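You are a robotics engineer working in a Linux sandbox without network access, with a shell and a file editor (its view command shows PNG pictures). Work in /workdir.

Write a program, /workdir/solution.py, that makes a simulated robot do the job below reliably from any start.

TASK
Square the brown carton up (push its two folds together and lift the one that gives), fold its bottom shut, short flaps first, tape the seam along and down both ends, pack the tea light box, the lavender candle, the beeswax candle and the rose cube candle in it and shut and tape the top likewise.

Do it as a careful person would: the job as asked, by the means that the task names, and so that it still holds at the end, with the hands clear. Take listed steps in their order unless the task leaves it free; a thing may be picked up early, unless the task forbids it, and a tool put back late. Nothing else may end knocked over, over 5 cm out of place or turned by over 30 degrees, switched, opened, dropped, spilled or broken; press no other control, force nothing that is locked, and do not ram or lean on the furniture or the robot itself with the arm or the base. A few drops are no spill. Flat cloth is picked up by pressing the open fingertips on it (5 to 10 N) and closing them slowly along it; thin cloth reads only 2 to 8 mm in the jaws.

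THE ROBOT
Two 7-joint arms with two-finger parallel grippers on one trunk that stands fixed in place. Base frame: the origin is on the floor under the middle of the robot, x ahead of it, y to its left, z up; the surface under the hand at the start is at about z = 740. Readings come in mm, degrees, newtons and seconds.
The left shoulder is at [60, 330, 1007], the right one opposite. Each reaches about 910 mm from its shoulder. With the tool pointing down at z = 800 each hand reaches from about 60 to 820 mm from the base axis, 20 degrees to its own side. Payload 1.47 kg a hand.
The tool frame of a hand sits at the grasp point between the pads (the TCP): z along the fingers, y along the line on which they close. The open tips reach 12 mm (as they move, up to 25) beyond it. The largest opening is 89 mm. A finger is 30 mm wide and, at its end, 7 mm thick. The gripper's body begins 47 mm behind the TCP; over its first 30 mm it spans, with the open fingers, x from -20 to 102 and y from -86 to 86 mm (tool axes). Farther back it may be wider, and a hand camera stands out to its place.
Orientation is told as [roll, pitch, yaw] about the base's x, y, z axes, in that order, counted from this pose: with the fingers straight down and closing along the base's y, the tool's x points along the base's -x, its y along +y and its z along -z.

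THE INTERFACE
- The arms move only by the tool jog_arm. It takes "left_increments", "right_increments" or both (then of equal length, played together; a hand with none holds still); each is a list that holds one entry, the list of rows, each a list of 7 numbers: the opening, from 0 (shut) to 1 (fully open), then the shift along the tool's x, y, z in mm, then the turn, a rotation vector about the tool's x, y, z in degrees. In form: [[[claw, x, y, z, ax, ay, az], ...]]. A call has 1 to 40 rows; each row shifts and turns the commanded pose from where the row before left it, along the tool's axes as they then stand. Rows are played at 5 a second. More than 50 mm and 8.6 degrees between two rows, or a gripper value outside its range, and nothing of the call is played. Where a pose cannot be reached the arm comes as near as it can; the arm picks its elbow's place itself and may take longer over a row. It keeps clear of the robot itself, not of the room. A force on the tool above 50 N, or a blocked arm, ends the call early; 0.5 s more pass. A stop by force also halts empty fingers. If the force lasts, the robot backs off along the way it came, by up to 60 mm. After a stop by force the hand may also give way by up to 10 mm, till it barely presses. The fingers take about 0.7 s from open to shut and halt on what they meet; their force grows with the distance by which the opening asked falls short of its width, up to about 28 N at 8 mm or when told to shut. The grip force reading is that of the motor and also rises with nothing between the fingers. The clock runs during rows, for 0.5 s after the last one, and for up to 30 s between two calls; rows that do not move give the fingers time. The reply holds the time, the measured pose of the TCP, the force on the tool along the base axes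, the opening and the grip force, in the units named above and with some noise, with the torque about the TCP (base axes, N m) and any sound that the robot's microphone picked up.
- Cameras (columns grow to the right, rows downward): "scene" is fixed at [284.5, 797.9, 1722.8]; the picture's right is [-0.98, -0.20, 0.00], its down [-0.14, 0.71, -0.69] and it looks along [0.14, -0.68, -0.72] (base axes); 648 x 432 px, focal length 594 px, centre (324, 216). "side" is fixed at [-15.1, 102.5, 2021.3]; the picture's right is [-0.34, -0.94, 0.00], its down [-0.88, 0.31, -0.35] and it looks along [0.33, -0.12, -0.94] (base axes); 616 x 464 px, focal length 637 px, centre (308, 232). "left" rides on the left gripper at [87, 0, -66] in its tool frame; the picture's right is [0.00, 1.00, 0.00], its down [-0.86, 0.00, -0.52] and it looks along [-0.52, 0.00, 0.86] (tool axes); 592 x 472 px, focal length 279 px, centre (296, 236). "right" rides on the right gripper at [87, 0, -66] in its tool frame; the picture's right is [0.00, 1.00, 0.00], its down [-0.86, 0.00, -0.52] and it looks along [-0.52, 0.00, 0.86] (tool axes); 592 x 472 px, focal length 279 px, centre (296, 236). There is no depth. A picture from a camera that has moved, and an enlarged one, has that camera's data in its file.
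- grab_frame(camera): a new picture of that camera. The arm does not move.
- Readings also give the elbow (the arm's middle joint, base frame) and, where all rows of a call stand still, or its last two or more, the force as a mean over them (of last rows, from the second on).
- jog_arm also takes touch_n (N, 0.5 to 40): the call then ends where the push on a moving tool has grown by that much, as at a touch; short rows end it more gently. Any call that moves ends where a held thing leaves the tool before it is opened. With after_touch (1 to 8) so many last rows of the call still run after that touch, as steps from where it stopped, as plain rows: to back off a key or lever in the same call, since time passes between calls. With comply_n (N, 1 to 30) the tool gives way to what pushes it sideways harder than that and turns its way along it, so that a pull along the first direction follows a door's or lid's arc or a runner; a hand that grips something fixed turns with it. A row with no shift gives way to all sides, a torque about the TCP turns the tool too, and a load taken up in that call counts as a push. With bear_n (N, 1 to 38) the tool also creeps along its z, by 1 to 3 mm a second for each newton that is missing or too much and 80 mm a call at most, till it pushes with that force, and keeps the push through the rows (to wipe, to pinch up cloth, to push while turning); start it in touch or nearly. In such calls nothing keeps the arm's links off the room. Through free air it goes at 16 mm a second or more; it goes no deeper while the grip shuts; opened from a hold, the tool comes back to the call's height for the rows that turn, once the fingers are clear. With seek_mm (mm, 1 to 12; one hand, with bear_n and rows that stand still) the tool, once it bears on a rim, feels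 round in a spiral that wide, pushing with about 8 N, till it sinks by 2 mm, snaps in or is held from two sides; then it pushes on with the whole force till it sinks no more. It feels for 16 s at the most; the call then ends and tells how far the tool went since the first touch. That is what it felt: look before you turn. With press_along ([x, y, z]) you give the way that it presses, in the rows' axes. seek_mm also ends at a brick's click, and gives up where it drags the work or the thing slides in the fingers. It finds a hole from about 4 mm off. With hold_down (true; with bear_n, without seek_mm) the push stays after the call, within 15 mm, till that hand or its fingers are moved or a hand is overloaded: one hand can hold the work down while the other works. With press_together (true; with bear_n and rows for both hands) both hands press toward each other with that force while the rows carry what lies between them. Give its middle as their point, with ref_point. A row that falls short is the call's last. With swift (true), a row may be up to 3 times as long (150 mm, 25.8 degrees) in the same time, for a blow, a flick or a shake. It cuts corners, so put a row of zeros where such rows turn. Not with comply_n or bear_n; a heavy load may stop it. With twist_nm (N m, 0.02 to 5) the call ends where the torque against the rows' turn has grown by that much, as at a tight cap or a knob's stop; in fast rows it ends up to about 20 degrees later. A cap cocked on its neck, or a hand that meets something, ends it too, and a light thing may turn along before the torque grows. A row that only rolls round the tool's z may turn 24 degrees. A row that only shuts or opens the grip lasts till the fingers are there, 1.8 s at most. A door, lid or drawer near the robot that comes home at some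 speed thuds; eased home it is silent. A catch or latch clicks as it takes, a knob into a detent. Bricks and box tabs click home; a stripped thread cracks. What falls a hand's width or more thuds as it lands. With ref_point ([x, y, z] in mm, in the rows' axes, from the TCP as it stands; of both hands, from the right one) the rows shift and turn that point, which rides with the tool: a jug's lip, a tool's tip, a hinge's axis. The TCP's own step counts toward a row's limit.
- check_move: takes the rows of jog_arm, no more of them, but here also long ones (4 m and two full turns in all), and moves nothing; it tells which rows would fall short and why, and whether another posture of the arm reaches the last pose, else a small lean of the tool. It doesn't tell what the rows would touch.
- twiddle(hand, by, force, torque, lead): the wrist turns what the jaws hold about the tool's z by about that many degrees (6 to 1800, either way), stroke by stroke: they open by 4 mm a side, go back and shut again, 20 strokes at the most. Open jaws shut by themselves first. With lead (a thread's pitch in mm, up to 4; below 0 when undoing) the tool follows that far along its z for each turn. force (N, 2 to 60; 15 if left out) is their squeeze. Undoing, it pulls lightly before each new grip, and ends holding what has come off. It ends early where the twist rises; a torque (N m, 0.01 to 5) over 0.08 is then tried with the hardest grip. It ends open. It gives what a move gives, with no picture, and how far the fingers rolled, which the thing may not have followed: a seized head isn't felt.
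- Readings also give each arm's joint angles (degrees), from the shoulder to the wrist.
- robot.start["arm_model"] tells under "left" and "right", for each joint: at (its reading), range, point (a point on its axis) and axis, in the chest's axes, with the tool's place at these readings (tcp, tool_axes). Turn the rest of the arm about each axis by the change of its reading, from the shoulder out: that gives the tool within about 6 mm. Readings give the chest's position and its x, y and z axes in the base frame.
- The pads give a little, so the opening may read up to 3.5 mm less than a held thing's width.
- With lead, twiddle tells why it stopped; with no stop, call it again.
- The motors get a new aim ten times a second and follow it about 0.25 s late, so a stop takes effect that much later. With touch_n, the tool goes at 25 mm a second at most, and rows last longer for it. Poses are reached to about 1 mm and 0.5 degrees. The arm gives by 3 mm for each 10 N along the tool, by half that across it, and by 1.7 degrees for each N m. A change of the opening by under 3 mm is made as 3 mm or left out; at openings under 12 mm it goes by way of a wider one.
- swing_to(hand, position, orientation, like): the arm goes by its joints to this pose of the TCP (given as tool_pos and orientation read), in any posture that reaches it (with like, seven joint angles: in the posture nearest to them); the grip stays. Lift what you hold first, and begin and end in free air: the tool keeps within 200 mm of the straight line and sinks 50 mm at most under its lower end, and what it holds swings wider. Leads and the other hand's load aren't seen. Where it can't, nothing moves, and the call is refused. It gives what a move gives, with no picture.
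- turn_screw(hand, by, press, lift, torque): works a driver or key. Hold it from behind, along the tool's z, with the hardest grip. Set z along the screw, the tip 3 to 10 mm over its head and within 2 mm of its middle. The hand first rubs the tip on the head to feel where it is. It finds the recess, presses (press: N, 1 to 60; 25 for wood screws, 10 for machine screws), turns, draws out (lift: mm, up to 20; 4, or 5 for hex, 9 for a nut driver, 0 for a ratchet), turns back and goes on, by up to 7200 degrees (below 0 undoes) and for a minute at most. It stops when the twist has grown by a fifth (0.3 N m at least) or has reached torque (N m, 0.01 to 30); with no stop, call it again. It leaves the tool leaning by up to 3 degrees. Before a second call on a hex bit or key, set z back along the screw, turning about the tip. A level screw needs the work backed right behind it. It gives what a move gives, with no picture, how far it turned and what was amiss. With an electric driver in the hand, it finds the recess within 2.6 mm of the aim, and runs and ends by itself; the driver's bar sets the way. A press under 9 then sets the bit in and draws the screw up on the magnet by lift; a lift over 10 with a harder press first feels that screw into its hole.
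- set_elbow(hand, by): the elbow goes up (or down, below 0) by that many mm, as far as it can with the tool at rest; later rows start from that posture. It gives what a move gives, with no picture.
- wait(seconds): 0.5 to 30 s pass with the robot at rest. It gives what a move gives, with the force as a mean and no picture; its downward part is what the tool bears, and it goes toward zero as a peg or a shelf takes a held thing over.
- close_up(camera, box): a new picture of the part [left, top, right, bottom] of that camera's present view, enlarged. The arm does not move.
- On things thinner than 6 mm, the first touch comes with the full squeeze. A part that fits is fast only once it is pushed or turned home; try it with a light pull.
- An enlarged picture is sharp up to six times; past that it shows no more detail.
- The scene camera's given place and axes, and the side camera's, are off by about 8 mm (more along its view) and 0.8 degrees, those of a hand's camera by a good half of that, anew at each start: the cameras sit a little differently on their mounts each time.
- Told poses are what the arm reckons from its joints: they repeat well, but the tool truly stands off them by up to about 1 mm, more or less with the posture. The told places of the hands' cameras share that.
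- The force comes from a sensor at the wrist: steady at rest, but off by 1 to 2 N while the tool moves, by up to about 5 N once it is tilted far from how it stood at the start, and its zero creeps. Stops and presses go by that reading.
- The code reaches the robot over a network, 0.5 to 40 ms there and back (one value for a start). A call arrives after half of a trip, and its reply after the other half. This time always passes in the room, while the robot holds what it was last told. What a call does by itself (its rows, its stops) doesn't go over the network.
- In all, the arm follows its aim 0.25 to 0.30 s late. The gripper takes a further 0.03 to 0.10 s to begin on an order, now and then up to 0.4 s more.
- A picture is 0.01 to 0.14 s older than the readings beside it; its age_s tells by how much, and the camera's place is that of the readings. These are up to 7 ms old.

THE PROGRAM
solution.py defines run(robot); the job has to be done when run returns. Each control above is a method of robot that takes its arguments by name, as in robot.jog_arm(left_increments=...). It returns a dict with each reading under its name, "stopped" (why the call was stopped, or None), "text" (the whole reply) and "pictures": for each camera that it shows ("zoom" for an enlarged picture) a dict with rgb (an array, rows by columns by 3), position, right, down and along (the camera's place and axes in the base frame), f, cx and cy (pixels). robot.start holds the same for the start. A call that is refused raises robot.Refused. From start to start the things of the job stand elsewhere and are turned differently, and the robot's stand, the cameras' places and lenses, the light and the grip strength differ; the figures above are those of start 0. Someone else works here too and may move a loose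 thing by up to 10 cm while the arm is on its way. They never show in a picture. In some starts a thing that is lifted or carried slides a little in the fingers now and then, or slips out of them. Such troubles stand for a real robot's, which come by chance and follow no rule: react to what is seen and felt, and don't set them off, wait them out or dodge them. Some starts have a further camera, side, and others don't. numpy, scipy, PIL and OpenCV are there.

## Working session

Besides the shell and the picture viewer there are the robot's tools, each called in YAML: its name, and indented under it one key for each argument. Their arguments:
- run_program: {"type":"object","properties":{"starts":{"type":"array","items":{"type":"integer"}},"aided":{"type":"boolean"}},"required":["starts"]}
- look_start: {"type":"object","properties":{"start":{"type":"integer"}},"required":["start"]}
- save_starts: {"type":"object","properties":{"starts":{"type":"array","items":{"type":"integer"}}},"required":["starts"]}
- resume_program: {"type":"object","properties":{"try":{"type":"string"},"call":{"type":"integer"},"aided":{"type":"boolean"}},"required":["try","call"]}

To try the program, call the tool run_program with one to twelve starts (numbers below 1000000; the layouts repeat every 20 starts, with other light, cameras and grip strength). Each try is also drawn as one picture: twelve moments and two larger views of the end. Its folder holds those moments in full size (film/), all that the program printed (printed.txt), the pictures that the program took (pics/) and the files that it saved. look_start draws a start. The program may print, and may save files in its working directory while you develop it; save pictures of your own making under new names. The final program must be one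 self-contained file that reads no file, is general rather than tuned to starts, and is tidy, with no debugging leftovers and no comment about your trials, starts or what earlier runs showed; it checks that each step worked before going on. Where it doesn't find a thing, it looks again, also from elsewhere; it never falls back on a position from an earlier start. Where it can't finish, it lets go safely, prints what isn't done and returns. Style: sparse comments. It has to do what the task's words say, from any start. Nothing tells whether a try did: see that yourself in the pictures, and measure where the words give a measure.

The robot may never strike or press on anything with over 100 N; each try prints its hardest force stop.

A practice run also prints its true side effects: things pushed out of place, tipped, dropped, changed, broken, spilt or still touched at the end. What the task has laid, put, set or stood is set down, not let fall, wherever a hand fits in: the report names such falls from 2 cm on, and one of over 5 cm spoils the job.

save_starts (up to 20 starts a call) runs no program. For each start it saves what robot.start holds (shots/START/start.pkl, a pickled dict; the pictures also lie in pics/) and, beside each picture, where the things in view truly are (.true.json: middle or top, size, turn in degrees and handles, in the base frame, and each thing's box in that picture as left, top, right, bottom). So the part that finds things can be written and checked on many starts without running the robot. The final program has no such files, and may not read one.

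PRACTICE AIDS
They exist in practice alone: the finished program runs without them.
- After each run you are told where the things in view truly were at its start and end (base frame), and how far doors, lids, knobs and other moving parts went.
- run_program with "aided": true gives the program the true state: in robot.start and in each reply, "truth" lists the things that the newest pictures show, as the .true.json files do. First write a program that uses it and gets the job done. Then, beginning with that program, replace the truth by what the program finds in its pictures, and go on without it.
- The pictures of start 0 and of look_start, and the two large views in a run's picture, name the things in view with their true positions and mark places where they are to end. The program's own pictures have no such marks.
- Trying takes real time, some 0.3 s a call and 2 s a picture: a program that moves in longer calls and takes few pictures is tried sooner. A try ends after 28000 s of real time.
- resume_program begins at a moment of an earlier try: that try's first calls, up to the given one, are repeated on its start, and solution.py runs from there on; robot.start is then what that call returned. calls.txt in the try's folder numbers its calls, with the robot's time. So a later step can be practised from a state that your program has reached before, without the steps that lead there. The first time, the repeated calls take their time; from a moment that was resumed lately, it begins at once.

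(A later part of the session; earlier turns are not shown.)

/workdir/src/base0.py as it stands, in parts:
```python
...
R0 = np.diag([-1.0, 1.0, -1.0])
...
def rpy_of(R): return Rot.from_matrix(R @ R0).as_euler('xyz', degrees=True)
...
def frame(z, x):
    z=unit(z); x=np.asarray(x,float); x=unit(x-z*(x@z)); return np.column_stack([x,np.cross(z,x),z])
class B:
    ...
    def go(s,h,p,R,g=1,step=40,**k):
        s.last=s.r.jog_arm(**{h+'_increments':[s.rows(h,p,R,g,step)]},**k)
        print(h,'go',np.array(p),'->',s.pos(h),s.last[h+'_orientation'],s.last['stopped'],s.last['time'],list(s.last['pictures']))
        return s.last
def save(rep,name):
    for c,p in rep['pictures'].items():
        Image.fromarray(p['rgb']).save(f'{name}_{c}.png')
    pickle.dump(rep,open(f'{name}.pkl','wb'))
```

run_program:
  starts: [0]
  aided: true

```text
start 0: the program ran to its end; ended at 23 s after 21 calls; force stops 0; side effects: none; picture: runs/002_start0/film.png
truly, at the start (base frame, mm): brown carton middle [312.0, -43.0, 742.0], turned -71.0 degrees; tea light box middle [384.0, 156.0, 758.0], turned 3.0 degrees; brown carton inside top [270.0, -57.0, 808.0], turned -71.0 degrees; lavender candle middle [266.0, 120.0, 760.0], turned -69.0 degrees; beeswax candle middle [494.0, 144.0, 757.0], turned -33.0 degrees; rose cube candle middle [551.0, 45.0, 758.0], turned -173.0 degrees; brown carton back top flap middle [434.0, -137.0, 750.0], turned to 0.0 degrees (shut 90.0, open 0.0); brown carton back wall middle [355.0, -165.0, 750.0], turned to 178.0 degrees (shut 90.0, open 0.0); red tape gun middle [429.0, -337.0, 769.0], turned 9.0 degrees; brown carton back bottom flap middle [276.0, -193.0, 750.0], turned to 0.0 degrees (shut 90.0, open 0.0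); brown carton front top flap middle [391.0, -15.0, 742.0], turned to 0.0 degrees (shut 90.0, open 0.0); brown carton left top flap middle [378.0, 12.0, 748.0], turned to 0.0 degrees (shut 90.0, open 0.0); brown carton left wall middle [302.0, -14.0, 748.0], turned to 2.0 degrees (shut 90.0, open 0.0); brown carton front bottom flap middle [233.0, -70.0, 742.0], turned to 0.0 degrees (shut 90.0, open 0.0); brown carton left bottom flap middle [227.0, -41.0, 748.0], turned to 0.0 degrees (shut 90.0, open 0.0); carton leaflet middle [772.0, -50.0, 873.0], turned -90.0 degrees
truly, at the end (base frame, mm): brown carton middle [312.0, -43.0, 742.0], turned -71.0 degrees; tea light box middle [384.0, 156.0, 758.0], turned 3.0 degrees; brown carton inside top [270.0, -57.0, 808.0], turned -71.0 degrees; lavender candle middle [266.0, 120.0, 760.0], turned -69.0 degrees; beeswax candle middle [494.0, 144.0, 757.0], turned -33.0 degrees; rose cube candle middle [551.0, 45.0, 758.0], turned -173.0 degrees; wax cream layer middle [310.0, -591.0, 745.0], turned 0.0 degrees; wax strawberry middle [540.0, -649.0, 763.0], turned -90.0 degrees; brown wax sponge middle [468.0, -511.0, 747.0], turned 0.0 degrees; wicked cake dish middle [435.0, -715.0, 787.0], turned -90.0 degrees; yellow wax sponge middle [310.0, -511.0, 747.0], turned 0.0 degrees; wax strawberry middle [540.0, -693.0, 763.0], turned -90.0 degrees; wax blackberry middle [540.0, -737.0, 761.0], turned -90.0 degrees; berry block middle [540.0, -715.0, 748.0], turned -90.0 degrees; wax blackberry middle [540.0, -781.0, 761.0], turned -90.0 degrees; brown carton left top flap middle [378.0, 12.0, 748.0], turned to 0.0 degrees (shut 90.0, open 0.0)
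truly, parts that move: brown carton back top flap turns from 90 (shut) to 0 (open) degrees: 0 at the start, 0 to 0 on the way, 0 at the end; brown carton back wall turns from 90 (shut) to 0 (open) degrees: 178 at the start, 178 to 178 on the way, 178 at the end; brown carton back bottom flap turns from 90 (shut) to 0 (open) degrees: 0 at the start, 0 to 0 on the way, 0 at the end; brown carton front top flap turns from 90 (shut) to 0 (open) degrees: 0 at the start, 0 to 0 on the way, 0 at the end; brown carton left top flap turns from 90 (shut) to 0 (open) degrees: 0 at the start, 0 to 0 on the way, 0 at the end; brown carton left wall turns from 90 (shut) to 0 (open) degrees: 2 at the start, 2 to 2 on the way, 2 at the end; brown carton front bottom flap turns from 90 (shut) to 0 (open) degrees: 0 at the start, 0 to 0 on the way, 0 at the end; brown carton left bottom flap turns from 90 (shut) to 0 (open) degrees: 0 at the start, 0 to 0 on the way, 0 at the end
'tilt': 0, 'foot_top_z': [740.0, 798.0], 'handles': [[339.0, -369.0, 769.0]]}, {'name': 'brown wax sponge', 'centre': [468.0, -511.0, 747.0], 'size': [120.0, 50.0, 14.0], 'yaw': 0.0, 'tilt': 0, 'foot_top_z': [740.0, 754.0]}, {'name': 'brown carton back wall', 'centre': [355.0, -165.0, 750.0], 'moves': 'turns', 'axis': [-0.94, -0.33, 0.0], 'pivot': [387.0, -255.0, 748.0], 'now': 178.0, 'shut_open': [90.0, 0.0]}, {'name': 'brown carton back top flap', 'centre': [434.0, -137.0, 750.0], 'handles': [[458.0, -129.0, 750.0]], 'moves': 'turns', 'axis': [-0.33, 0.94, 0.0], 'pivot': [403.0, -148.0, 750.0], 'now': 0.0, 'shut_open': [90.0, 0.0]}, {'name': 'brown carton back bottom flap', 'centre': [276.0, -193.0, 750.0], 'handles': [[263.0, -230.0, 750.0]], 'moves': 'turns', 'axis': [0.33, -0.94, 0.0], 'pivot': [308.0, -182.0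, 750.0], 'now': 0.0, 'shut_open': [90.0, 0.0]}, {'name': 'yellow wax sponge', 'centre': [310.0, -511.0, 747.0], 'size': [120.0, 50.0, 14.0], 'yaw': 0.0, 'tilt': 0, 'foot_top_z': [740.0, 754.0]}, {'name': 'wax cream layer', 'centre': [310.0, -591.0, 745.0], 'size': [120.0, 50.0, 10.0], 'yaw': 0.0, 'tilt': 0, 'foot_top_z': [740.0, 750.0]}, {'name': 'brown carton left top flap', 'centre': [378.0, 12.0, 748.0], 'handles': [[401.0, 21.0, 748.0]], 'moves': 'turns', 'axis': [-0.33, 0.94, -0.03], 'pivot': [346.0, 1.0, 748.0], 'now': 0.0, 'shut_open': [90.0, 0.0]}, {'name': 'brown carton front top flap', 'centre': [391.0, -15.0, 742.0], 'handles': [[415.0, -6.0, 742.0]], 'moves': 'turns', 'axis': [0.33, -0.94, 0.0], 'pivot': [360.0, -26.0, 742.0], 'now': 0.0, 'shut_open': [90.0, 0.0]}, {'name': 'brown carton front bottom flap', 'centre': [233.0, -70.0, 742.0], 'handles': [[200.0, -50.0, 742.0]], 'moves': 'turns', 'axis': [-0.33, 0.94, 0.0], 'pivot': [264.0, -59.0, 742.0], 'now': 0.0, 'shut_open': [90.0, 0.0]}]
right go [ 450 -337  880] -> [ 450.4 -337.2  880.5] [-0.1, 31.2, -0.1] None 3.3 []
right go [ 500 -337  950] -> [ 499.7 -337.9  949.8] [0.0, -0.4, 0.0] None 5.0 []
right go [ 470 -240  840] -> [ 470.  -239.5  839.7] [-0.2, -17.1, -90.3] None 8.0 []
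right go [ 500 -337  950] -> [ 500.2 -336.7  949.2] [0.5, 0.0, 0.4] None 11.1 []
right go [ 470 -440  840] -> [ 486.9 -383.2  901.3] [3.7, -7.5, 39.4] None 13.0 []
right go [ 500 -337  950] -> [ 500.2 -336.5  950.4] [-0.3, 0.0, -0.1] None 14.9 []
right go [520 -50 930] -> [519.1 -50.4 930.2] [0.0, -26.4, -0.2] None 17.1 []
right go [ 400 -600 1050] -> [ 402.5 -600.5 1049.5] [-0.1, -0.1, 0.3] None 22.4 []
```

```bash
cd /workdir; ls runs/002_start0 runs/002_start0/*/; head -c 2500 runs/002_start0/printed.txt; cat runs/002_start0/calls.txt | cut -c1-200
```

```text
runs/002_start0:
calls.txt
film
film.png
gun1.pkl
gun1_right.png
gun2.pkl
gun2_right.png
gun3.pkl
gun3_right.png
gun4.pkl
gun4_right.png
gun5.pkl
gun5_zoom.png
leaf.pkl
leaf2.pkl
leaf2_right.png
leaf3.pkl
leaf3_zoom.png
leaf4.pkl
leaf4_zoom.png
leaf5.pkl
leaf5_zoom.png
leaf6.pkl
leaf6_zoom.png
leaf_zoom.png
pics
printed.txt
sc.pkl
sc_scene.png
solution.py

runs/002_start0/film/:
00_0s.png
01_0s.png
02_8s.png
03_8s.png
04_13s.png
05_13s.png
06_22s.png
07_22s.png
08_23s.png
09_23s.png
10_23s.png
11_23s.png

runs/002_start0/pics/:
000_left.json
000_left.png
000_right.json
000_right.png
000_scene.json
000_scene.png
000_side.json
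000_side.png
001_zoom.json
001_zoom.png
003_right.json
003_right.png
005_right.json
005_right.png
009_right.json
009_right.png
012_right.json
012_right.png
016_right.json
016_right.png
017_zoom.json
017_zoom.png
018_zoom.json
018_zoom.png
019_zoom.json
019_zoom.png
020_zoom.json
020_zoom.png
023_zoom.json
023_zoom.png
024_scene.json
024_scene.png
right go [ 430 -337  950] -> [ 429.6 -337.2  950.1] [0.1, 0.1, 0.1] None 1.8 []
time: 1.8
left_tool_pos: [422.9, 187.7, 1081.4]
left_orientation: [0.0, -0.1, 0.0]
left_wrist_force: [0.1, 0.2, 0.1]
left_wrist_torque: [-0.03, 0.0, -0.01]
left_opening: 88.9
left_gripper_force: 0.1
left_joint angles: [38.4, -17.9, -14.2, 115.7, -4.4, 81.6, -154.5]
left_elbow: [35.0, 366.0, 1301.1]
right_tool_pos: [429.6, -337.2, 950.1]
right_orientation: [0.1, 0.1, 0.1]
right_wrist_force: [-0.1, 0.2, -0.1]
right_wrist_torque: [-0.03, -0.01, 0.01]
right_opening: 88.9
right_gripper_force: 0.1
right_joint angles: [66.9, -38.3, -58.7, 136.1, -34.1, 70.0, -152.4]
right_elbow: [38.0, -494.9, 1253.9]
right joints allow a turn about the tool's z of: [360.0, -50.0]
chest position: [0.1, -0.2, 1006.9]
chest axes: [[1.0, -0.0001, 0.0], [0.0001, 1.0, -0.0001], [0.0, 0.0001, 1.0]]
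['stopped', 'text', 'time', 'left_tool_pos', 'left_orientation', 'left_wrist_force', 'left_wrist_torque', 'left_opening', 'left_gripper_force', 'left_joint angles', 'left_elbow', 'right_tool_pos', 'right_orientation', 'right_wrist_force', 'right_wrist_torque', 'right_opening', 'right_gripper_force', 'right_joint angles', 'right_elbow', "right joints allow a turn about the tool's z of", 'chest position', 'chest axes', 'truth', 'pictures']
[{'name': 'brown carton', 'centre': [312.0, -43.0, 742.0], 'size': [190.0, 101.0, 4.0], 'yaw': -71.0, 'tilt': 0, 'foot_top_z': [740.0, 743.0]}, {'name': 'tea light box', 'centre': [384.0, 156.0, 758.0], 'size': [82.0, 42.0, 36.0], 'yaw': 3.0, 'tilt': 0, 'foot_top_z': [740.0, 776.0]}, {'name': 'brown carton inside', 'top': [270.0, -57.0, 808.0], 'size': [178.0, 118.0], 'yaw': -71.0}, {'name': 'lavender candle', 'centre': [266.0, 120.0, 760.0], 'size': [58.0, 58.0, 40.0], 'yaw': -69.0, 'tilt': 0, 'foot_top_z': [740.0, 780.0]}, {'name': 'beeswax candle', 'centre': [494.0, 144.0, 757.0], 'size': [50.0, 50.0, 35.0], 'yaw': -33.0, 'tilt': 0, 'foot_top_z': [740.0, 775.0]}, {'name': 'rose cube candle', 'centre': [551.0, 45.0, 758.0], 'size': [44.0, 44.0, 36.0], 'yaw': -173.0, 'tilt': 0, 'foot_top_z': [740.0, 776.0]}, {'name': 'red tape gun', 'centre': [429.0, -337.0, 769.0], 'size': [307.0, 125.0, 58.0], 'yaw': 9.0, 'tilt': 0, 'foot_top_z': [740.0, 798.0], 'handles': [[339.0, -369.0, 769.0]]}, {'name': 'brown wax sponge', 'centre': [468.0, -511.0, 747.0], 'size': [120.0, 50.0, 14.0], 'yaw': 0.0, 'tilt': 0, 'foot_top_z': [740.0, 754.0]}, {'name': 'brown carton back wall', 'centre': [355.01 0.1 s close_up
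2 1.8 s jog_arm
3 1.8 s grab_frame
4 3.3 s jog_arm
5 3.4 s grab_frame
6 5.0 s jog_arm
7 8.0 s jog_arm
8 8.0 s grab_frame
9 11.1 s jog_arm
10 13.0 s jog_arm
11 13.0 s grab_frame
12 14.9 s jog_arm
13 17.1 s jog_arm
14 17.1 s grab_frame
15 17.3 s close_up
16 17.5 s close_up
17 17.7 s close_up
18 17.9 s close_up
19 22.4 s jog_arm
20 22.4 s close_up
21 22.6 s grab_frame
```

View /workdir/runs/002_start0/film.png

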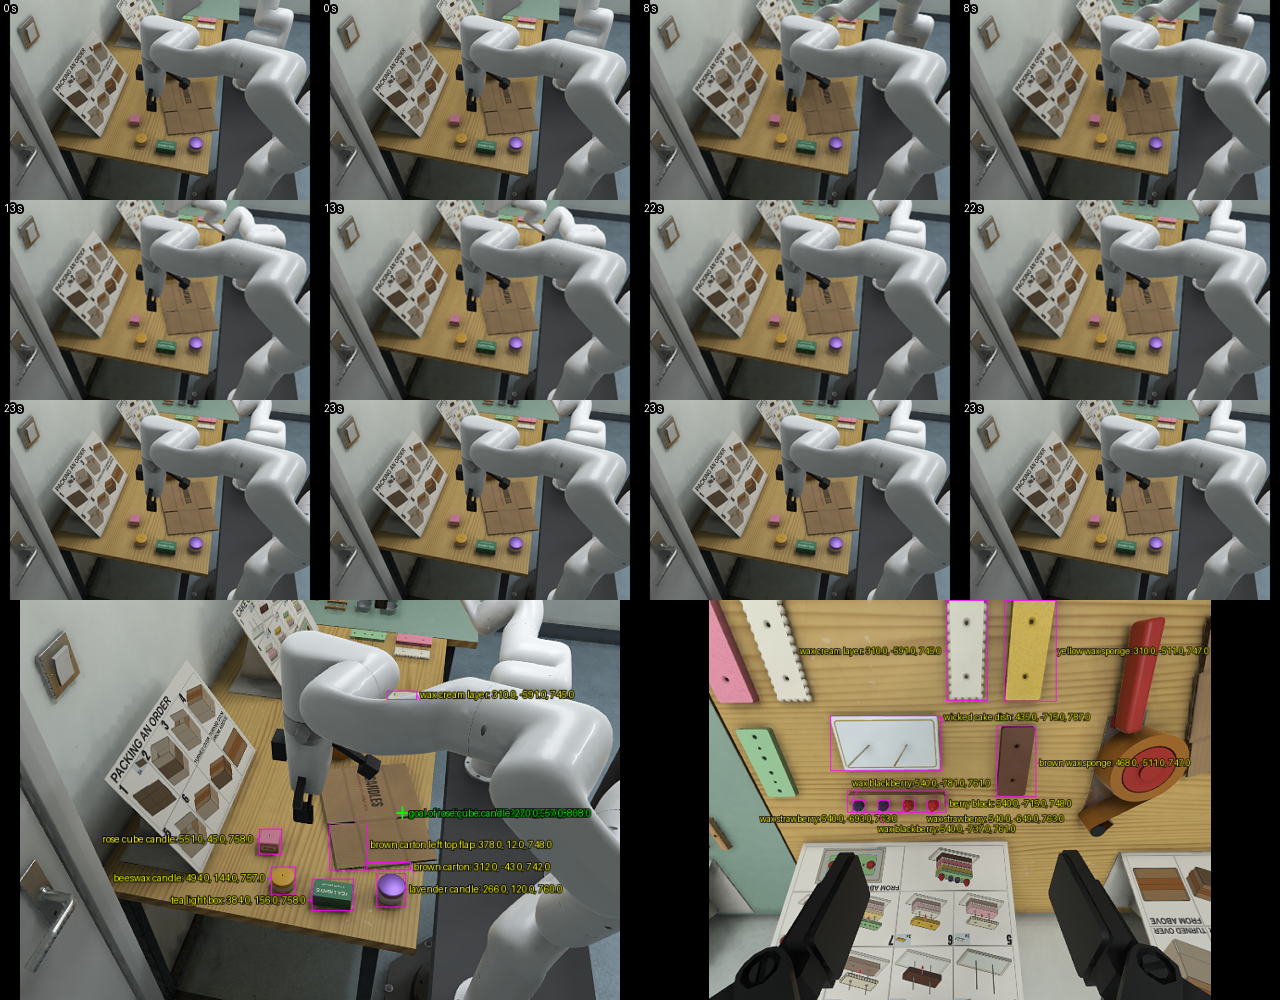

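```bash
cd /workdir; cat > mont.py <<'EOF'
import sys
from PIL import Image, ImageDraw
def mont(files,out,cols=3,scale=1.0):
    ims=[Image.open(f).convert('RGB') for f in files]
    w=max(i.size[0] for i in ims);h=max(i.size[1] for i in ims)
    rows=(len(ims)+cols-1)//cols
    M=Image.new('RGB',(w*min(cols,len(ims)),h*rows))
    for i,(im,f) in enumerate(zip(ims,files)):
        M.paste(im,((i%cols)*w,(i//cols)*h))
    if scale!=1: M=M.resize((int(M.size[0]*scale),int(M.size[1]*scale)),Image.LANCZOS)
    d=ImageDraw.Draw(M)
    for i,f in enumerate(files):
        x,y=(i%cols)*w*scale,(i//cols)*h*scale
        t=f.split('/')[-1][:-4]
        d.rectangle([x,y,x+6*len(t)+4,y+12],fill=(0,0,0)); d.text((x+2,y),t,fill=(255,255,0))
    M.save(out)
if __name__=='__main__':
    mont(sys.argv[3:],'v/m.png',int(sys.argv[1]),float(sys.argv[2]))
EOF
R=runs/002_start0; python3 mont.py 3 1 $R/leaf_zoom.png $R/gun5_zoom.png $R/gun1_right.png $R/gun2_right.png $R/gun3_right.png $R/gun4_right.png
```

```text
(no output)
```

View /workdir/v/m.png

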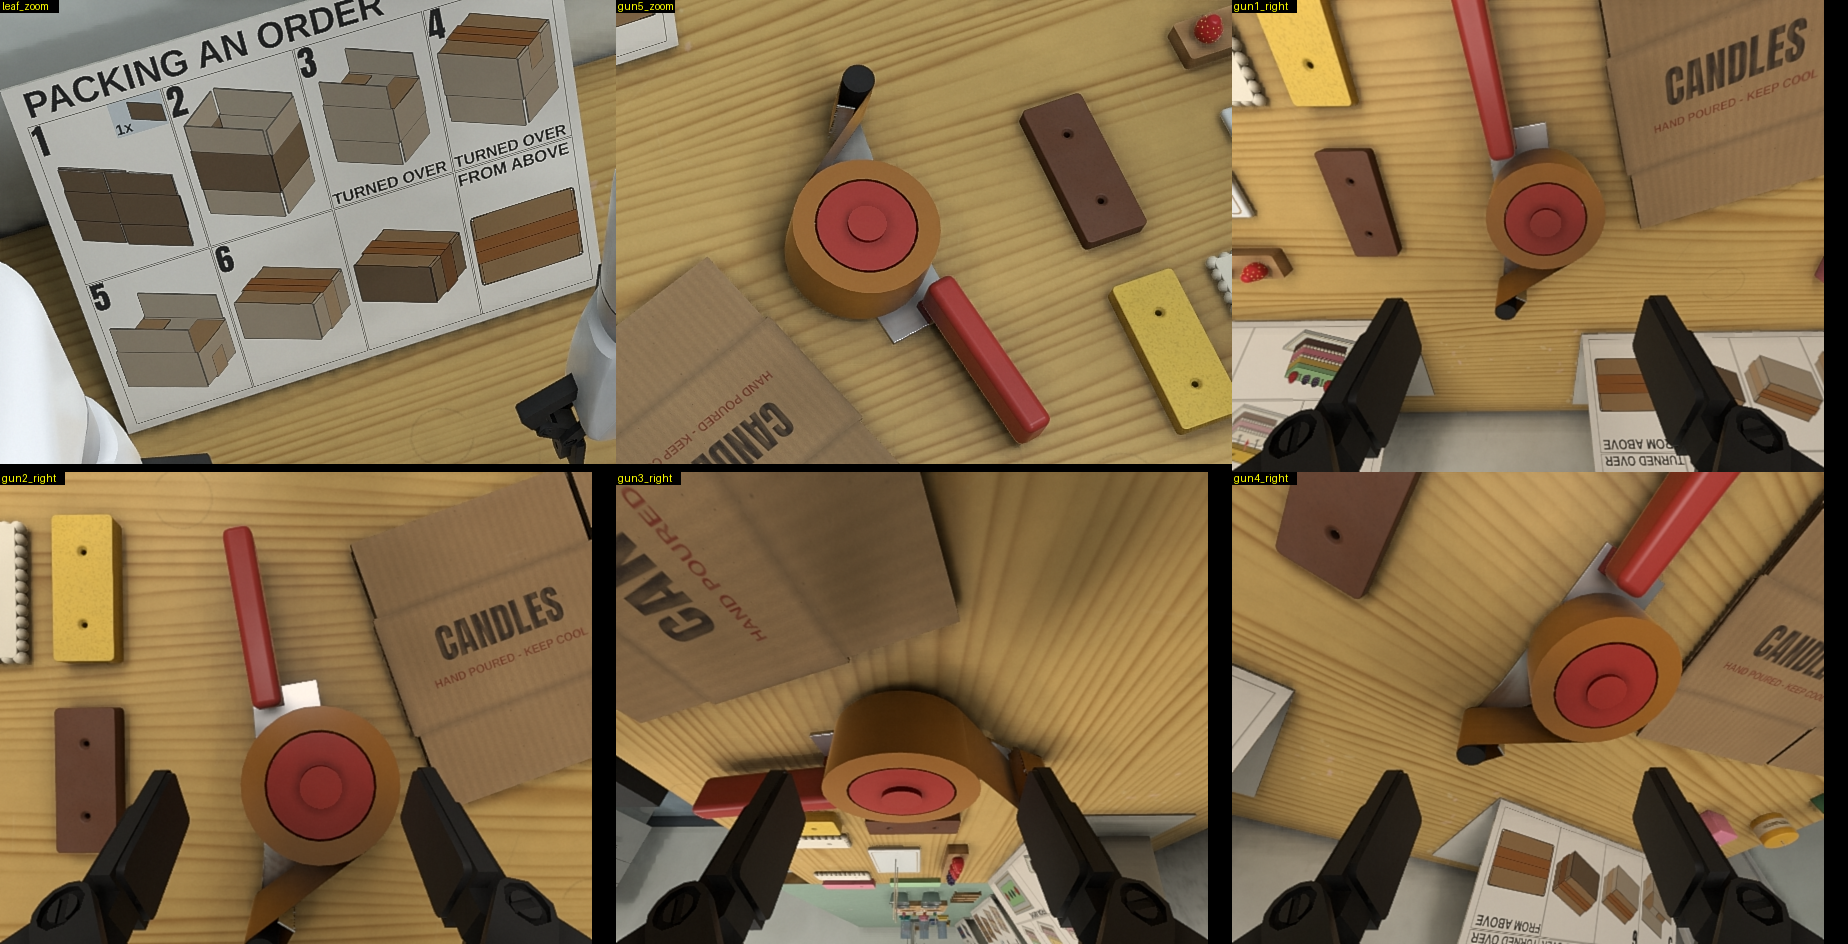

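```bash
cd /workdir; cat > src/t1.py <<'EOF'
def proj(p,X):
    d=np.asarray(X,float)-p['position']; z=d@p['along']
    return np.array([p['cx']+p['f']*(d@p['right'])/z,p['cy']+p['f']*(d@p['down'])/z])
def zoom(robot,cam,X,w,name):
    p=robot.grab_frame(camera=cam)['pictures'][cam]
    u,v=proj(p,X); H,W=p['rgb'].shape[:2]; h=w*H/W
    u=np.clip(u,w/2,W-w/2); v=np.clip(v,h/2,H-h/2)
    save(robot.close_up(camera=cam,box=[int(u-w/2),int(v-h/2),int(u+w/2),int(v+h/2)]),name)
def run(robot):
    b=B(robot)
    nose=[560,-365,770]
    Rd=frame([-0.52,0,-0.86],[-1,0,0])
    b.go('right',[600,-365,900],Rd)
    zoom(robot,'right',nose,200,'n1')
    b.go('right',[480,-345,980],Rd)
    zoom(robot,'right',[430,-340,770],400,'n2')
    b.go('right',[560,-450,830],R0)
    zoom(robot,'right',nose,280,'n3')
    b.go('right',[560,-450,900],R0)
    b.go('right',[600,-270,900],R0)
    b.go('right',[600,-270,830],R0)
    zoom(robot,'right',nose,280,'n4')
    b.go('right',[590,-290,830],frame([0,-0.3,-1],[0.3,1,0]))
    zoom(robot,'right',nose,200,'n5')
    b.go('right',[450,-300,1000],R0)
    b.go('right',[380,-350,900],Rd)
    zoom(robot,'right',[350,-360,770],400,'n6')
    b.go('right',[400,-300,1000],R0)
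    # the left hand seen from the right camera
    b.go('left',[400,150,900],R0)
    Rl=frame([0,0.86,-0.52],[0,-0.52,-0.86])
    Rl=frame([0,0.86,0.52],[0,-0.52,0.86])
    try:
        b.last=robot.swing_to(hand='right',position=[400,-150,950],orientation=list(rpy_of(Rl)))
        print(b.last['text'])
    except robot.Refused as e: print(e)
    save(robot.grab_frame(camera='right'),'g1')
    b.go('left',[400,150,900],frame([0,0,-1],[0,1,0]))
    save(robot.grab_frame(camera='right'),'g2')
    b.go('left',[400,150,900],frame([0,0,-1],[0,1,0]),0)
    robot.wait(seconds=1)
    save(robot.grab_frame(camera='right'),'g3')
    zoom(robot,'right',[400,150,920],140,'g4')
    b.go('left',[400,150,900],R0,0)
    zoom(robot,'right',[380,150,930],200,'g5')
    b.go('left',[400,150,900],frame([0,0,-1],[0,1,0]),0.4)
    zoom(robot,'right',[400,150,920],140,'g6')
EOF
cat src/base0.py src/t1.py > solution.py
```

```text
(no output)
```

run_program:
  starts: [0]
  aided: true

```text
start 0: the program ran to its end; ended at 36 s after 38 calls; force stops 0; side effects: none; picture: runs/003_start0/film.png
truly, at the start (base frame, mm): brown carton middle [312.0, -43.0, 742.0], turned -71.0 degrees; tea light box middle [384.0, 156.0, 758.0], turned 3.0 degrees; brown carton inside top [270.0, -57.0, 808.0], turned -71.0 degrees; lavender candle middle [266.0, 120.0, 760.0], turned -69.0 degrees; beeswax candle middle [494.0, 144.0, 757.0], turned -33.0 degrees; rose cube candle middle [551.0, 45.0, 758.0], turned -173.0 degrees; brown carton back top flap middle [434.0, -137.0, 750.0], turned to 0.0 degrees (shut 90.0, open 0.0); brown carton back wall middle [355.0, -165.0, 750.0], turned to 178.0 degrees (shut 90.0, open 0.0); red tape gun middle [429.0, -337.0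, 769.0], turned 9.0 degrees; brown carton back bottom flap middle [276.0, -193.0, 750.0], turned to 0.0 degrees (shut 90.0, open 0.0); brown carton front top flap middle [391.0, -15.0, 742.0], turned to 0.0 degrees (shut 90.0, open 0.0); brown carton left top flap middle [378.0, 12.0, 748.0], turned to 0.0 degrees (shut 90.0, open 0.0); brown carton left wall middle [302.0, -14.0, 748.0], turned to 2.0 degrees (shut 90.0, open 0.0); brown carton front bottom flap middle [233.0, -70.0, 742.0], turned to 0.0 degrees (shut 90.0, open 0.0); brown carton left bottom flap middle [227.0, -41.0, 748.0], turned to 0.0 degrees (shut 90.0, open 0.0); carton leaflet middle [772.0, -50.0, 873.0], turned -90.0 degrees
truly, at the end (base frame, mm): brown carton middle [312.0, -43.0, 742.0], turned -71.0 degrees; tea light box middle [384.0, 156.0, 758.0], turned 3.0 degrees; brown carton inside top [270.0, -57.0, 808.0], turned -71.0 degrees; lavender candle middle [266.0, 120.0, 760.0], turned -69.0 degrees; beeswax candle middle [494.0, 144.0, 757.0], turned -33.0 degrees; rose cube candle middle [551.0, 45.0, 758.0], turned -173.0 degrees; brown carton left top flap middle [378.0, 12.0, 748.0], turned to 0.0 degrees (shut 90.0, open 0.0); brown carton front top flap middle [391.0, -15.0, 742.0], turned to 0.0 degrees (shut 90.0, open 0.0); red tape gun middle [429.0, -337.0, 769.0], turned 9.0 degrees; brown carton left wall middle [302.0, -14.0, 748.0], turned to 2.0 degrees (shut 90.0, open 0.0); brown carton back wall middle [355.0, -165.0, 750.0], turned to 178.0 degrees (shut 90.0, open 0.0); brown carton right bottom flap middle [290.0, -220.0, 744.0], turned to -0.0 degrees (shut 90.0, open 0.0); brown carton left bottom flap middle [227.0, -41.0, 748.0], turned to 0.0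 degrees (shut 90.0, open 0.0); brown carton back bottom flap middle [276.0, -193.0, 750.0], turned to 0.0 degrees (shut 90.0, open 0.0); brown carton back top flap middle [434.0, -137.0, 750.0], turned to 0.0 degrees (shut 90.0, open 0.0); brown carton front bottom flap middle [233.0, -70.0, 742.0], turned to 0.0 degrees (shut 90.0, open 0.0)
truly, parts that move: brown carton back top flap turns from 90 (shut) to 0 (open) degrees: 0 at the start, 0 to 0 on the way, 0 at the end; brown carton back wall turns from 90 (shut) to 0 (open) degrees: 178 at the start, 178 to 178 on the way, 178 at the end; brown carton back bottom flap turns from 90 (shut) to 0 (open) degrees: 0 at the start, 0 to 0 on the way, 0 at the end; brown carton front top flap turns from 90 (shut) to 0 (open) degrees: 0 at the start, 0 to 0 on the way, 0 at the end; brown carton left top flap turns from 90 (shut) to 0 (open) degrees: 0 at the start, 0 to 0 on the way, 0 at the end; brown carton left wall turns from 90 (shut) to 0 (open) degrees: 2 at the start, 2 to 2 on the way, 2 at the end; brown carton front bottom flap turns from 90 (shut) to 0 (open) degrees: 0 at the start, 0 to 0 on the way, 0 at the end; brown carton left bottom flap turns from 90 (shut) to 0 (open) degrees: 0 at the start, 0 to 0 on the way, 0 at the end
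right go [ 600 -365  900] -> [ 599.8 -364.8  901.8] [0.1, 31.1, 0.1] None 2.4 []
right go [ 480 -345  980] -> [ 480.3 -345.2  978.2] [-0.2, 31.2, 0.0] None 4.2 []
right go [ 560 -450  830] -> [ 559.6 -449.3  830.2] [0.2, 0.0, -0.2] None 6.1 []
right go [ 560 -450  900] -> [ 560.  -450.3  899.7] [-0.2, 0.1, -0.1] None 7.3 []
right go [ 600 -270  900] -> [ 600.  -269.3  900.1] [-0.2, 0.1, 0.0] None 9.1 []
right go [ 600 -270  830] -> [ 600.7 -270.1  830.3] [0.2, 0.0, -0.1] None 10.0 []
right go [ 590 -290  830] -> [ 589.2 -290.1  830. ] [5.3, -15.8, -108.0] None 13.9 []
right go [ 450 -300 1000] -> [ 450.6 -300.5  999.6] [-0.2, -0.3, 0.2] None 17.5 []
right go [ 380 -350  900] -> [ 378.8 -349.   901.3] [0.4, 31.5, 0.2] None 19.1 []
right go [ 400 -300 1000] -> [ 400.  -300.1 1000. ] [-0.2, -0.2, -0.3] None 20.8 []
left go [400 150 900] -> [399.8 150.2 899.7] [0.0, 0.0, -0.1] None 22.4 []
it found no way there; nothing moved
left go [400 150 900] -> [399.7 149.8 899.7] [-0.1, 0.0, -82.2] None 25.9 []
left go [400 150 900] -> [399.  149.9 901.2] [0.0, 0.1, -82.5] None 27.4 []
left go [400 150 900] -> [400.1 150.1 900. ] [0.0, 0.1, 0.3] None 32.2 []
left go [400 150 900] -> [398.8 148.9 900.1] [0.0, -0.1, -82.6] None 35.4 []
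```

```bash
cd /workdir; R=runs/003_start0; python3 mont.py 3 1 $R/n?_zoom.png
```

```text
(no output)
```

View /workdir/v/m.png

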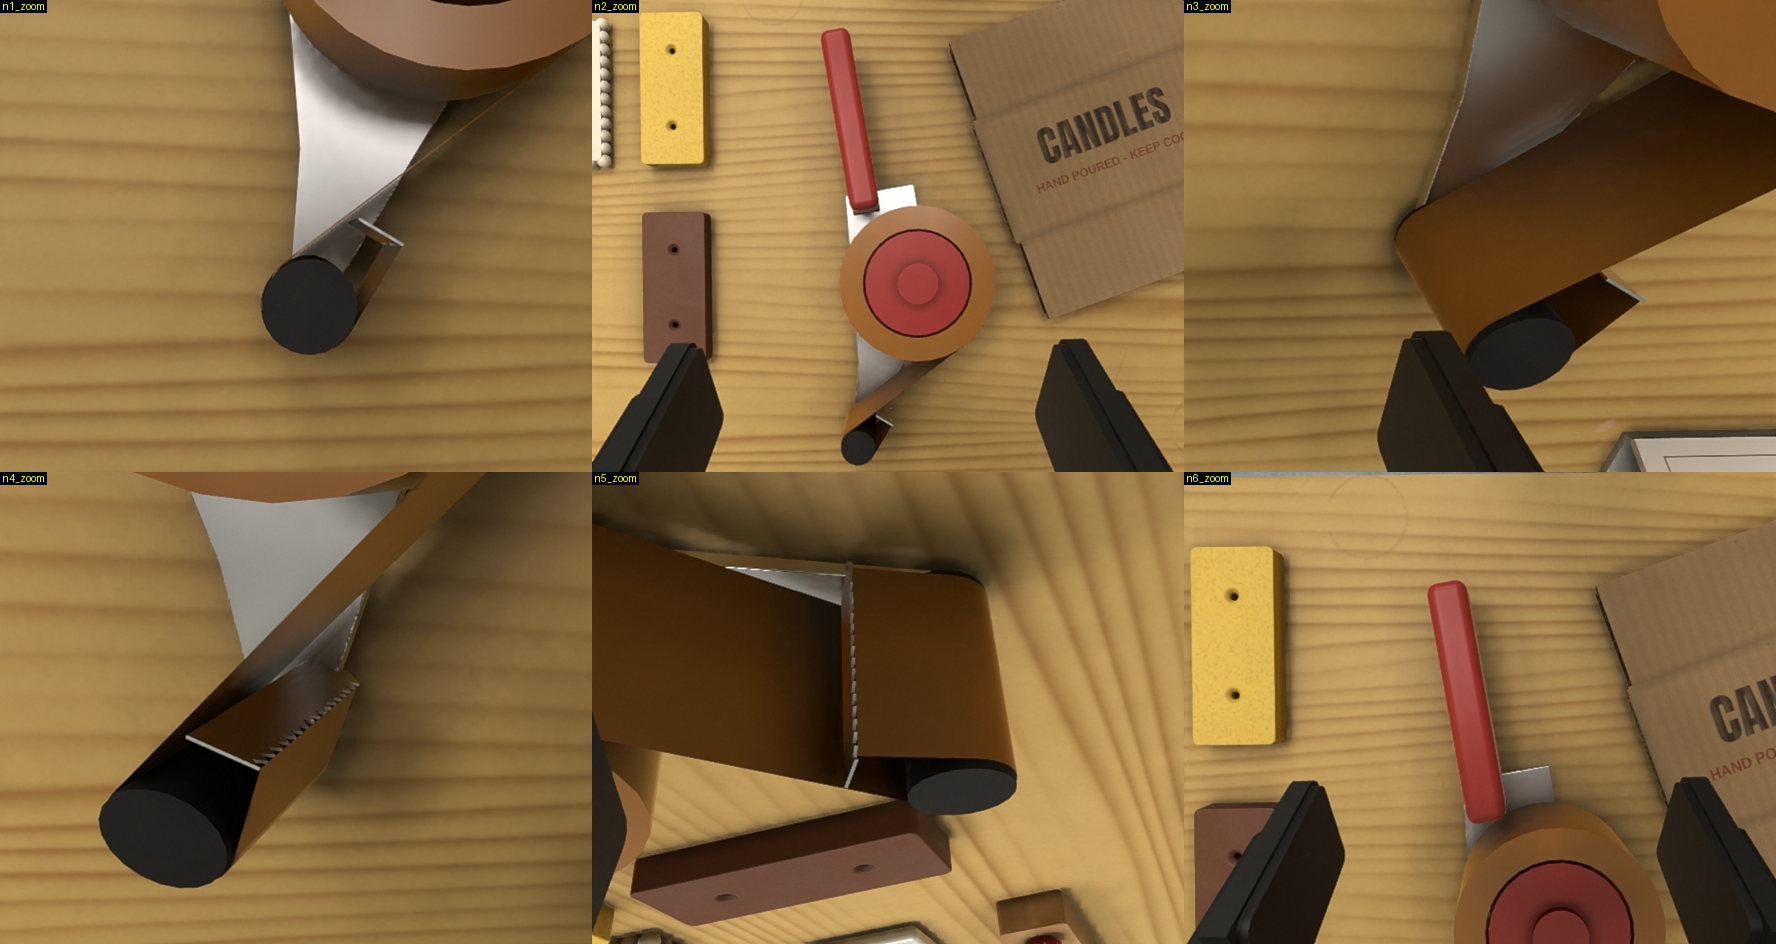

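```bash
cd /workdir; cat > tools.py <<'EOF'
import pickle,numpy as np,json,glob
np.set_printoptions(precision=1,suppress=True,linewidth=200)
def load(f):
    d=pickle.load(open(f,'rb')); return d
def pic(f):
    d=load(f); return list(d['pictures'].values())[0]
def ray(p,u,v):
    return p['along']+p['right']*(u-p['cx'])/p['f']+p['down']*(v-p['cy'])/p['f']
def onz(p,u,v,z):
    r=ray(p,u,v); return p['position']+r*(z-p['position'][2])/r[2]
def proj(p,X):
    d=np.asarray(X,float)-p['position']; z=d@p['along']
    return np.stack([p['cx']+p['f']*(d@p['right'])/z,p['cy']+p['f']*(d@p['down'])/z],-1)
def truth(s):
    th={}
    for f in glob.glob(f'/workdir/shots/{s}/pics/*.true.json'):
        for t in json.load(open(f))['things']: th[t['name']]=t
    return th
EOF
python3 -c "
from tools import *
a=np.radians(9);Rg=np.array([[np.cos(a),-np.sin(a),0],[np.sin(a),np.cos(a),0],[0,0,1]]);o=np.array([339,-369,769])
g=lambda X:Rg.T@(X-o)
p=pic('runs/003_start0/n2.pkl');print({k:v for k,v in p.items() if k!='rgb'})
for n,u,v,z in [('roll',917,283,795),('rolledge',995,283,793),('hub',971,283,795),('roller',858,447,795),('blade',892,425,795),('bladeb',876,416,795),('hend1',822,33,780),('hend2',847,29,780),('hfr1',851,210,780),('hfr2',877,206,780),('plate',913,185,742),('plate',846,197,742)]:
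    print(n,g(onz(p,u-592,v,z)))
p=pic('runs/003_start0/n1.pkl')
for n,u,v,z in [('roller',309,305,795),('rollere',357,305,795),('blade',403,244,795),('bladeb',359,219,795)]:
    print(n,g(onz(p,u,v,z)))
p=pic('runs/003_start0/n6.pkl')
for n,u,v,z in [('h',1428,587,778),('h',1464,581,778),('h',1467,820,778),('h',1505,815,778)]:
    print(n,g(onz(p,u-1184,v-472,z)))
"
```

```text
{'position': array([ 441.1, -345. , 1078.8]), 'right': array([-0.,  1., -0.]), 'down': array([1., 0., 0.]), 'along': array([ 0., -0., -1.]), 'f': 413.3, 'cx': 288.6, 'cy': 251.5, 'age_s': 0.022}
roll [129.8  28.7  26. ]
rolledge [138.3  82.1  24. ]
hub [135.5  65.3  26. ]
roller [234.9 -28.7  26. ]
blade [223.5  -3.3  26. ]
bladeb [215.7 -13.2  26. ]
hend1 [-58.  -10.3  11. ]
hend2 [-58.1   8.   11. ]
hfr1 [71.6 -9.2 11. ]
hfr2 [71.7  9.8 11. ]
plate [ 55.1  41.7 -27. ]
plate [ 56.4 -13.8 -27. ]
roller [235.3 -30.8  26. ]
rollere [237.2 -19.   26. ]
blade [223.9  -5.3  26. ]
bladeb [216.  -15.2  26. ]
h [-57.8 -10.7   9. ]
h [-58.    9.1   9. ]
h [70.5 -9.7  9. ]
h [71.1 11.1  9. ]
```

```bash
cd /workdir
cat > src/10_core.py <<'EOF'
"""Set up a flat carton, tape its bottom, pack four goods into it and tape its top."""
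import cv2
import numpy as np
from scipy import ndimage
from scipy.optimize import least_squares, minimize
from scipy.spatial.transform import Rotation

X, Y, Z = np.eye(3)
DOWN = np.diag([-1.0, 1.0, -1.0])
HANDS = ("left", "right")
SIDE = {"left": 1.0, "right": -1.0}
SPAN = 89.0


class Trouble(Exception):
    """A step did not work out."""


# ---------------------------------------------------------------- geometry

def vec(*values):
    return np.array(values, float)


def unit(v):
    return np.asarray(v, float) / np.linalg.norm(v)


def sin(degrees):
    return np.sin(np.radians(degrees))


def cos(degrees):
    return np.cos(np.radians(degrees))


def heading(v):
    return float(np.degrees(np.arctan2(v[1], v[0])))


def wrap(degrees, period=360.0):
    return (degrees + period / 2) % period - period / 2


def turn(axis, degrees):
    x, y, z = unit(axis)
    k = np.array([[0, -z, y], [z, 0, -x], [-y, x, 0]])
    return np.eye(3) + sin(degrees) * k + (1 - cos(degrees)) * k @ k


def rotvec(R):
    return Rotation.from_matrix(R).as_rotvec(degrees=True)


def from_rotvec(v):
    return Rotation.from_rotvec(v, degrees=True).as_matrix()


def tool_axes(z, x):
    z = unit(z)
    x = unit(x - z * (z @ x))
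    return np.column_stack([x, np.cross(z, x), z])


class Chain:
    """Kinematics of one arm."""

    def __init__(self, model, chest):
        self.at = np.array(model["at"])
        self.low, self.high = np.array(model["range"]).T
        self.points = np.array(model["point"]) + chest
        self.axes = np.array([unit(a) for a in model["axis"]])
        self.tcp = np.array(model["tcp"]) + chest
        self.tool = Rotation.from_matrix(np.array(model["tool_axes"]).T).as_matrix()

    def forward(self, q):
        R, t = np.eye(3), np.zeros(3)
        points, axes = [], []
        for point, axis, angle in zip(self.points, self.axes, q - self.at):
            points.append(R @ point + t)
            axes.append(R @ axis)
            step = turn(axis, angle)
            t = t + R @ (point - step @ point)
            R = R @ step
        return R @ self.tcp + t, R @ self.tool, np.array(points), np.array(axes)

    def solve(self, p, R, seed, margin=6.0, steps=80):
        """Joint angles near the seed that reach the pose, or None."""
        q = np.array(seed, float)
        for i in range(steps):
            here, axes_now, points, axes = self.forward(q)
            error = np.r_[(p - here) / 300, np.radians(rotvec(R @ axes_now.T))]
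            if np.linalg.norm(error) < 2e-3 and i > 8:
                return q
            J = np.vstack([np.cross(axes, here - points).T / 300, axes.T])
            stuck = (q <= self.low + margin) | (q >= self.high - margin)
            W = np.where(stuck, 0.05, 1.0)
            inverse = (J * W).T @ np.linalg.inv((J * W) @ J.T + 1e-3 * np.eye(6))
            pull = np.radians(seed - q) * (0.2 if i < steps // 3 else 0.0)
            step = np.degrees(inverse @ error + pull - inverse @ (J @ pull))
            step *= min(1.0, 25 / max(np.abs(step).max(), 1e-9))
            q = np.clip(q + step, self.low + margin, self.high - margin)
        return None


# ---------------------------------------------------------------- motion

class Path:
    """Rows for one hand, as absolute poses and openings."""

    def __init__(self, hand, p, R, grip):
        self.hand, self.p, self.R, self.grip = hand, p, R, grip
        self.rows = []

    def row(self, p=None, R=None, opening=None):
        self.p = self.p if p is None else np.array(p, float)
        self.R = self.R if R is None else R
        self.grip = self.grip if opening is None else float(np.clip(opening / SPAN, 0, 1))
        self.rows.append((self.p, self.R, self.grip))
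        return self

    def count(self, p, R, speed):
        angle = np.linalg.norm(rotvec(self.R.T @ R))
        return int(max(1, np.ceil(5 * np.linalg.norm(p - self.p) / speed), np.ceil(angle / 8)))

    def to(self, p=None, R=None, opening=None, speed=200.0, rows=None):
        p0, R0 = self.p, self.R
        p = p0 if p is None else np.array(p, float)
        R = R0 if R is None else R
        n = max(rows or 1, self.count(p, R, speed))
        v = rotvec(R0.T @ R)
        for f in np.arange(1, n + 1) / n:
            self.row(p0 + f * (p - p0), R0 @ from_rotvec(f * v), opening)
        return self

    def by(self, shift, **options):
        return self.to(self.p + shift, **options)

    def rest(self, rows, opening=None):
        for _ in range(rows):
            self.row(opening=opening)
        return self


class Body:
    """The robot, with the poses last commanded to its hands."""

    def __init__(self, robot, model):
        self.robot = robot
        self.last = robot.start
        chest = np.array(self.last["chest position"])
        self.chain = {h: Chain(model[h], chest) for h in HANDS}
        self.zero = {h: np.zeros(3) for h in HANDS}
        self.aim = {h: self.pose(h) for h in HANDS}
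        self.grip = {h: min(1.0, self.opening(h) / SPAN) for h in HANDS}

    def pose(self, hand):
        R = Rotation.from_euler("xyz", self.last[hand + "_orientation"], degrees=True).as_matrix()
        return np.array(self.last[hand + "_tool_pos"]), R @ DOWN

    def force(self, hand):
        return np.array(self.last[hand + "_wrist_force"]) - self.zero[hand]

    def opening(self, hand):
        return self.last[hand + "_opening"]

    def joints(self, hand):
        return np.array(self.last[hand + "_joint angles"])

    def wait(self, seconds=0.5):
        self.last = self.robot.wait(seconds=seconds)

    def tare(self, *hands):
        """With these hands in free air: zero their force readings and take up their poses."""
        self.wait()
        for hand in hands:
            self.zero[hand] = np.array(self.last[hand + "_wrist_force"])
            self.aim[hand] = self.pose(hand)

    def unloaded(self, hand):
        p, R = self.pose(hand)
        return p - R @ (vec(0.15, 0.15, 0.3) * (R.T @ self.force(hand))), R

    def path(self, hand):
        return Path(hand, *self.aim[hand], self.grip[hand])

    def play(self, *paths, **options):
        """Play paths together; returns why they were cut short, or None."""
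        total = max(len(path.rows) for path in paths)
        for path in paths:
            path.rest(total - len(path.rows))
        for first in range(0, total, 40):
            increments = {}
            for path in paths:
                (p0, R0), rows = self.aim[path.hand], []
                for p, R, grip in path.rows[first:first + 40]:
                    rows.append([float(v) for v in (grip, *(R0.T @ (p - p0)), *rotvec(R0.T @ R))])
                    p0, R0, self.grip[path.hand] = p, R, grip
                self.aim[path.hand] = p0, R0
                increments[path.hand + "_increments"] = [rows]
            self.last = self.robot.jog_arm(**increments, **options)
            stopped = self.last["stopped"]
            if not stopped and any(self.astray(path.hand) for path in paths):
                self.wait()
                if any(self.astray(path.hand) for path in paths):
                    stopped = "fell short"
            if stopped:
                self.wait()
                for path in paths:
                    self.aim[path.hand] = self.unloaded(path.hand)
                return stopped
        return None

    def astray(self, hand):
        (p, R), (p0, R0) = self.unloaded(hand), self.aim[hand]
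        return np.linalg.norm(p - p0) > 5 or np.linalg.norm(rotvec(R0.T @ R)) > 4

    def swing(self, hand, p, R, like):
        angles = Rotation.from_matrix(R @ DOWN).as_euler("xyz", degrees=True)
        self.last = self.robot.swing_to(hand=hand, position=[float(v) for v in p],
                                        orientation=angles.tolist(), like=[float(v) for v in like])
        self.tare(hand)
EOF
cat > src/80_dev.py <<'EOF'


# ---------------------------------------------------------------- DEV
import pickle
from PIL import Image
np.set_printoptions(precision=1, suppress=True, linewidth=220)
_n=[0]
def save(rep,name):
    _n[0]+=1
    for c,p in rep['pictures'].items():
        Image.fromarray(p['rgb']).save(f'd{_n[0]:02d}_{name}.png')
    pickle.dump(rep,open(f'd{_n[0]:02d}_{name}.pkl','wb'))
def _proj(p,P):
    d=np.asarray(P,float)-p['position']; z=d@p['along']
    return np.array([p['cx']+p['f']*(d@p['right'])/z,p['cy']+p['f']*(d@p['down'])/z]),z
_cams={}
def zoom(b,cam,P,size,name):
    if cam in HANDS or cam not in _cams: _cams[cam]=b.robot.grab_frame(camera=cam)['pictures'][cam]
    p=_cams[cam]
    (u,v),z=_proj(p,P); H,W=p['rgb'].shape[:2]; w=min(W,size*p['f']/z); h=w*H/W
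    u=np.clip(u,w/2,W-w/2); v=np.clip(v,h/2,H-h/2)
    r=b.robot.close_up(camera=cam,box=[int(u-w/2),int(v-h/2),int(u+w/2),int(v+h/2)]); save(r,name+'_'+cam); return r
def snap(b,cam,name):
    r=b.robot.grab_frame(camera=cam); save(r,name+'_'+cam); return r
def tr(b,rep=None):
    return {t['name']:t for t in (rep or b.last).get('truth',[])}
def state(b,rep=None):
    t=tr(b,rep); s=''
    if 'brown carton' in t:
        c=t['brown carton']; s+=f"C{[int(v) for v in c['centre']]} y{c['yaw']:.0f} t{c['tilt']} "
    for n,v in sorted(t.items()):
        if n.startswith('brown carton ') and 'now' in v:
            w=n.split()[2:]; s+=w[0][0].upper()+w[1][0]+f"={v['now']:.0f} "
    return s
def log(b,tag,hands=HANDS):
    s=f"{b.last['time']:6.1f} {tag}: "
    for h in hands: s+=f"{h[0]} {b.pose(h)[0]} F{b.force(h)} o{b.opening(h):.1f} | "
    print(s+state(b))
EOF
cat > build.py <<'EOF'
import sys,glob,pickle
parts=sorted(glob.glob('src/[1-7]*.py'))
s=''.join(open(f).read() for f in parts)
if len(sys.argv)>1:
    m=pickle.load(open('shots/0/start.pkl','rb'))['arm_model']
    s+=open('src/80_dev.py').read()+f'\nMODEL={m!r}\n'+''.join(open(f).read() for f in sys.argv[1:])
open('solution.py','w').write(s)
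compile(s,'solution.py','exec')
EOF
cat > t_ik.py <<'EOF'
exec(open('src/10_core.py').read())
from tools import *
d=load('shots/0/start.pkl');ch={h:Chain(d['arm_model'][h],np.array(d['chest position'])) for h in HANDS}
for f in sorted(glob.glob('runs/003_start0/*.pkl'))[::2]:
    r=load(f)
    for h in HANDS:
        p,R,_,_=ch[h].forward(np.array(r[h+'_joint angles']))
        Rm=Rotation.from_euler('xyz',r[h+'_orientation'],degrees=True).as_matrix()@DOWN
        print(h,p-r[h+'_tool_pos'],rotvec(R.T@Rm),r[h+'_joint angles'])
import time
for h in HANDS:
  s=SIDE[h]
  for tilt in [0,30,60,90]:
    R=tool_axes(vec(0,-s*sin(tilt),-cos(tilt)),vec(0,s*cos(tilt),-sin(tilt)))
    for j7 in [-150,0,150]:
        t=time.time();q=ch[h].solve(vec(420,-150+s*100,800),R,vec(20,0,0,90,0,80,j7));print(h,tilt,j7,q,round(time.time()-t,3))
EOF
python3 t_ik.py
```

```text
Traceback (most recent call last):
  File "/workdir/t_ik.py", line 7, in <module>
    p,R,_,_=ch[h].forward(np.array(r[h+'_joint angles']))
                                   ~^^^^^^^^^^^^^^^^^^^
KeyError: 'left_joint angles'
```

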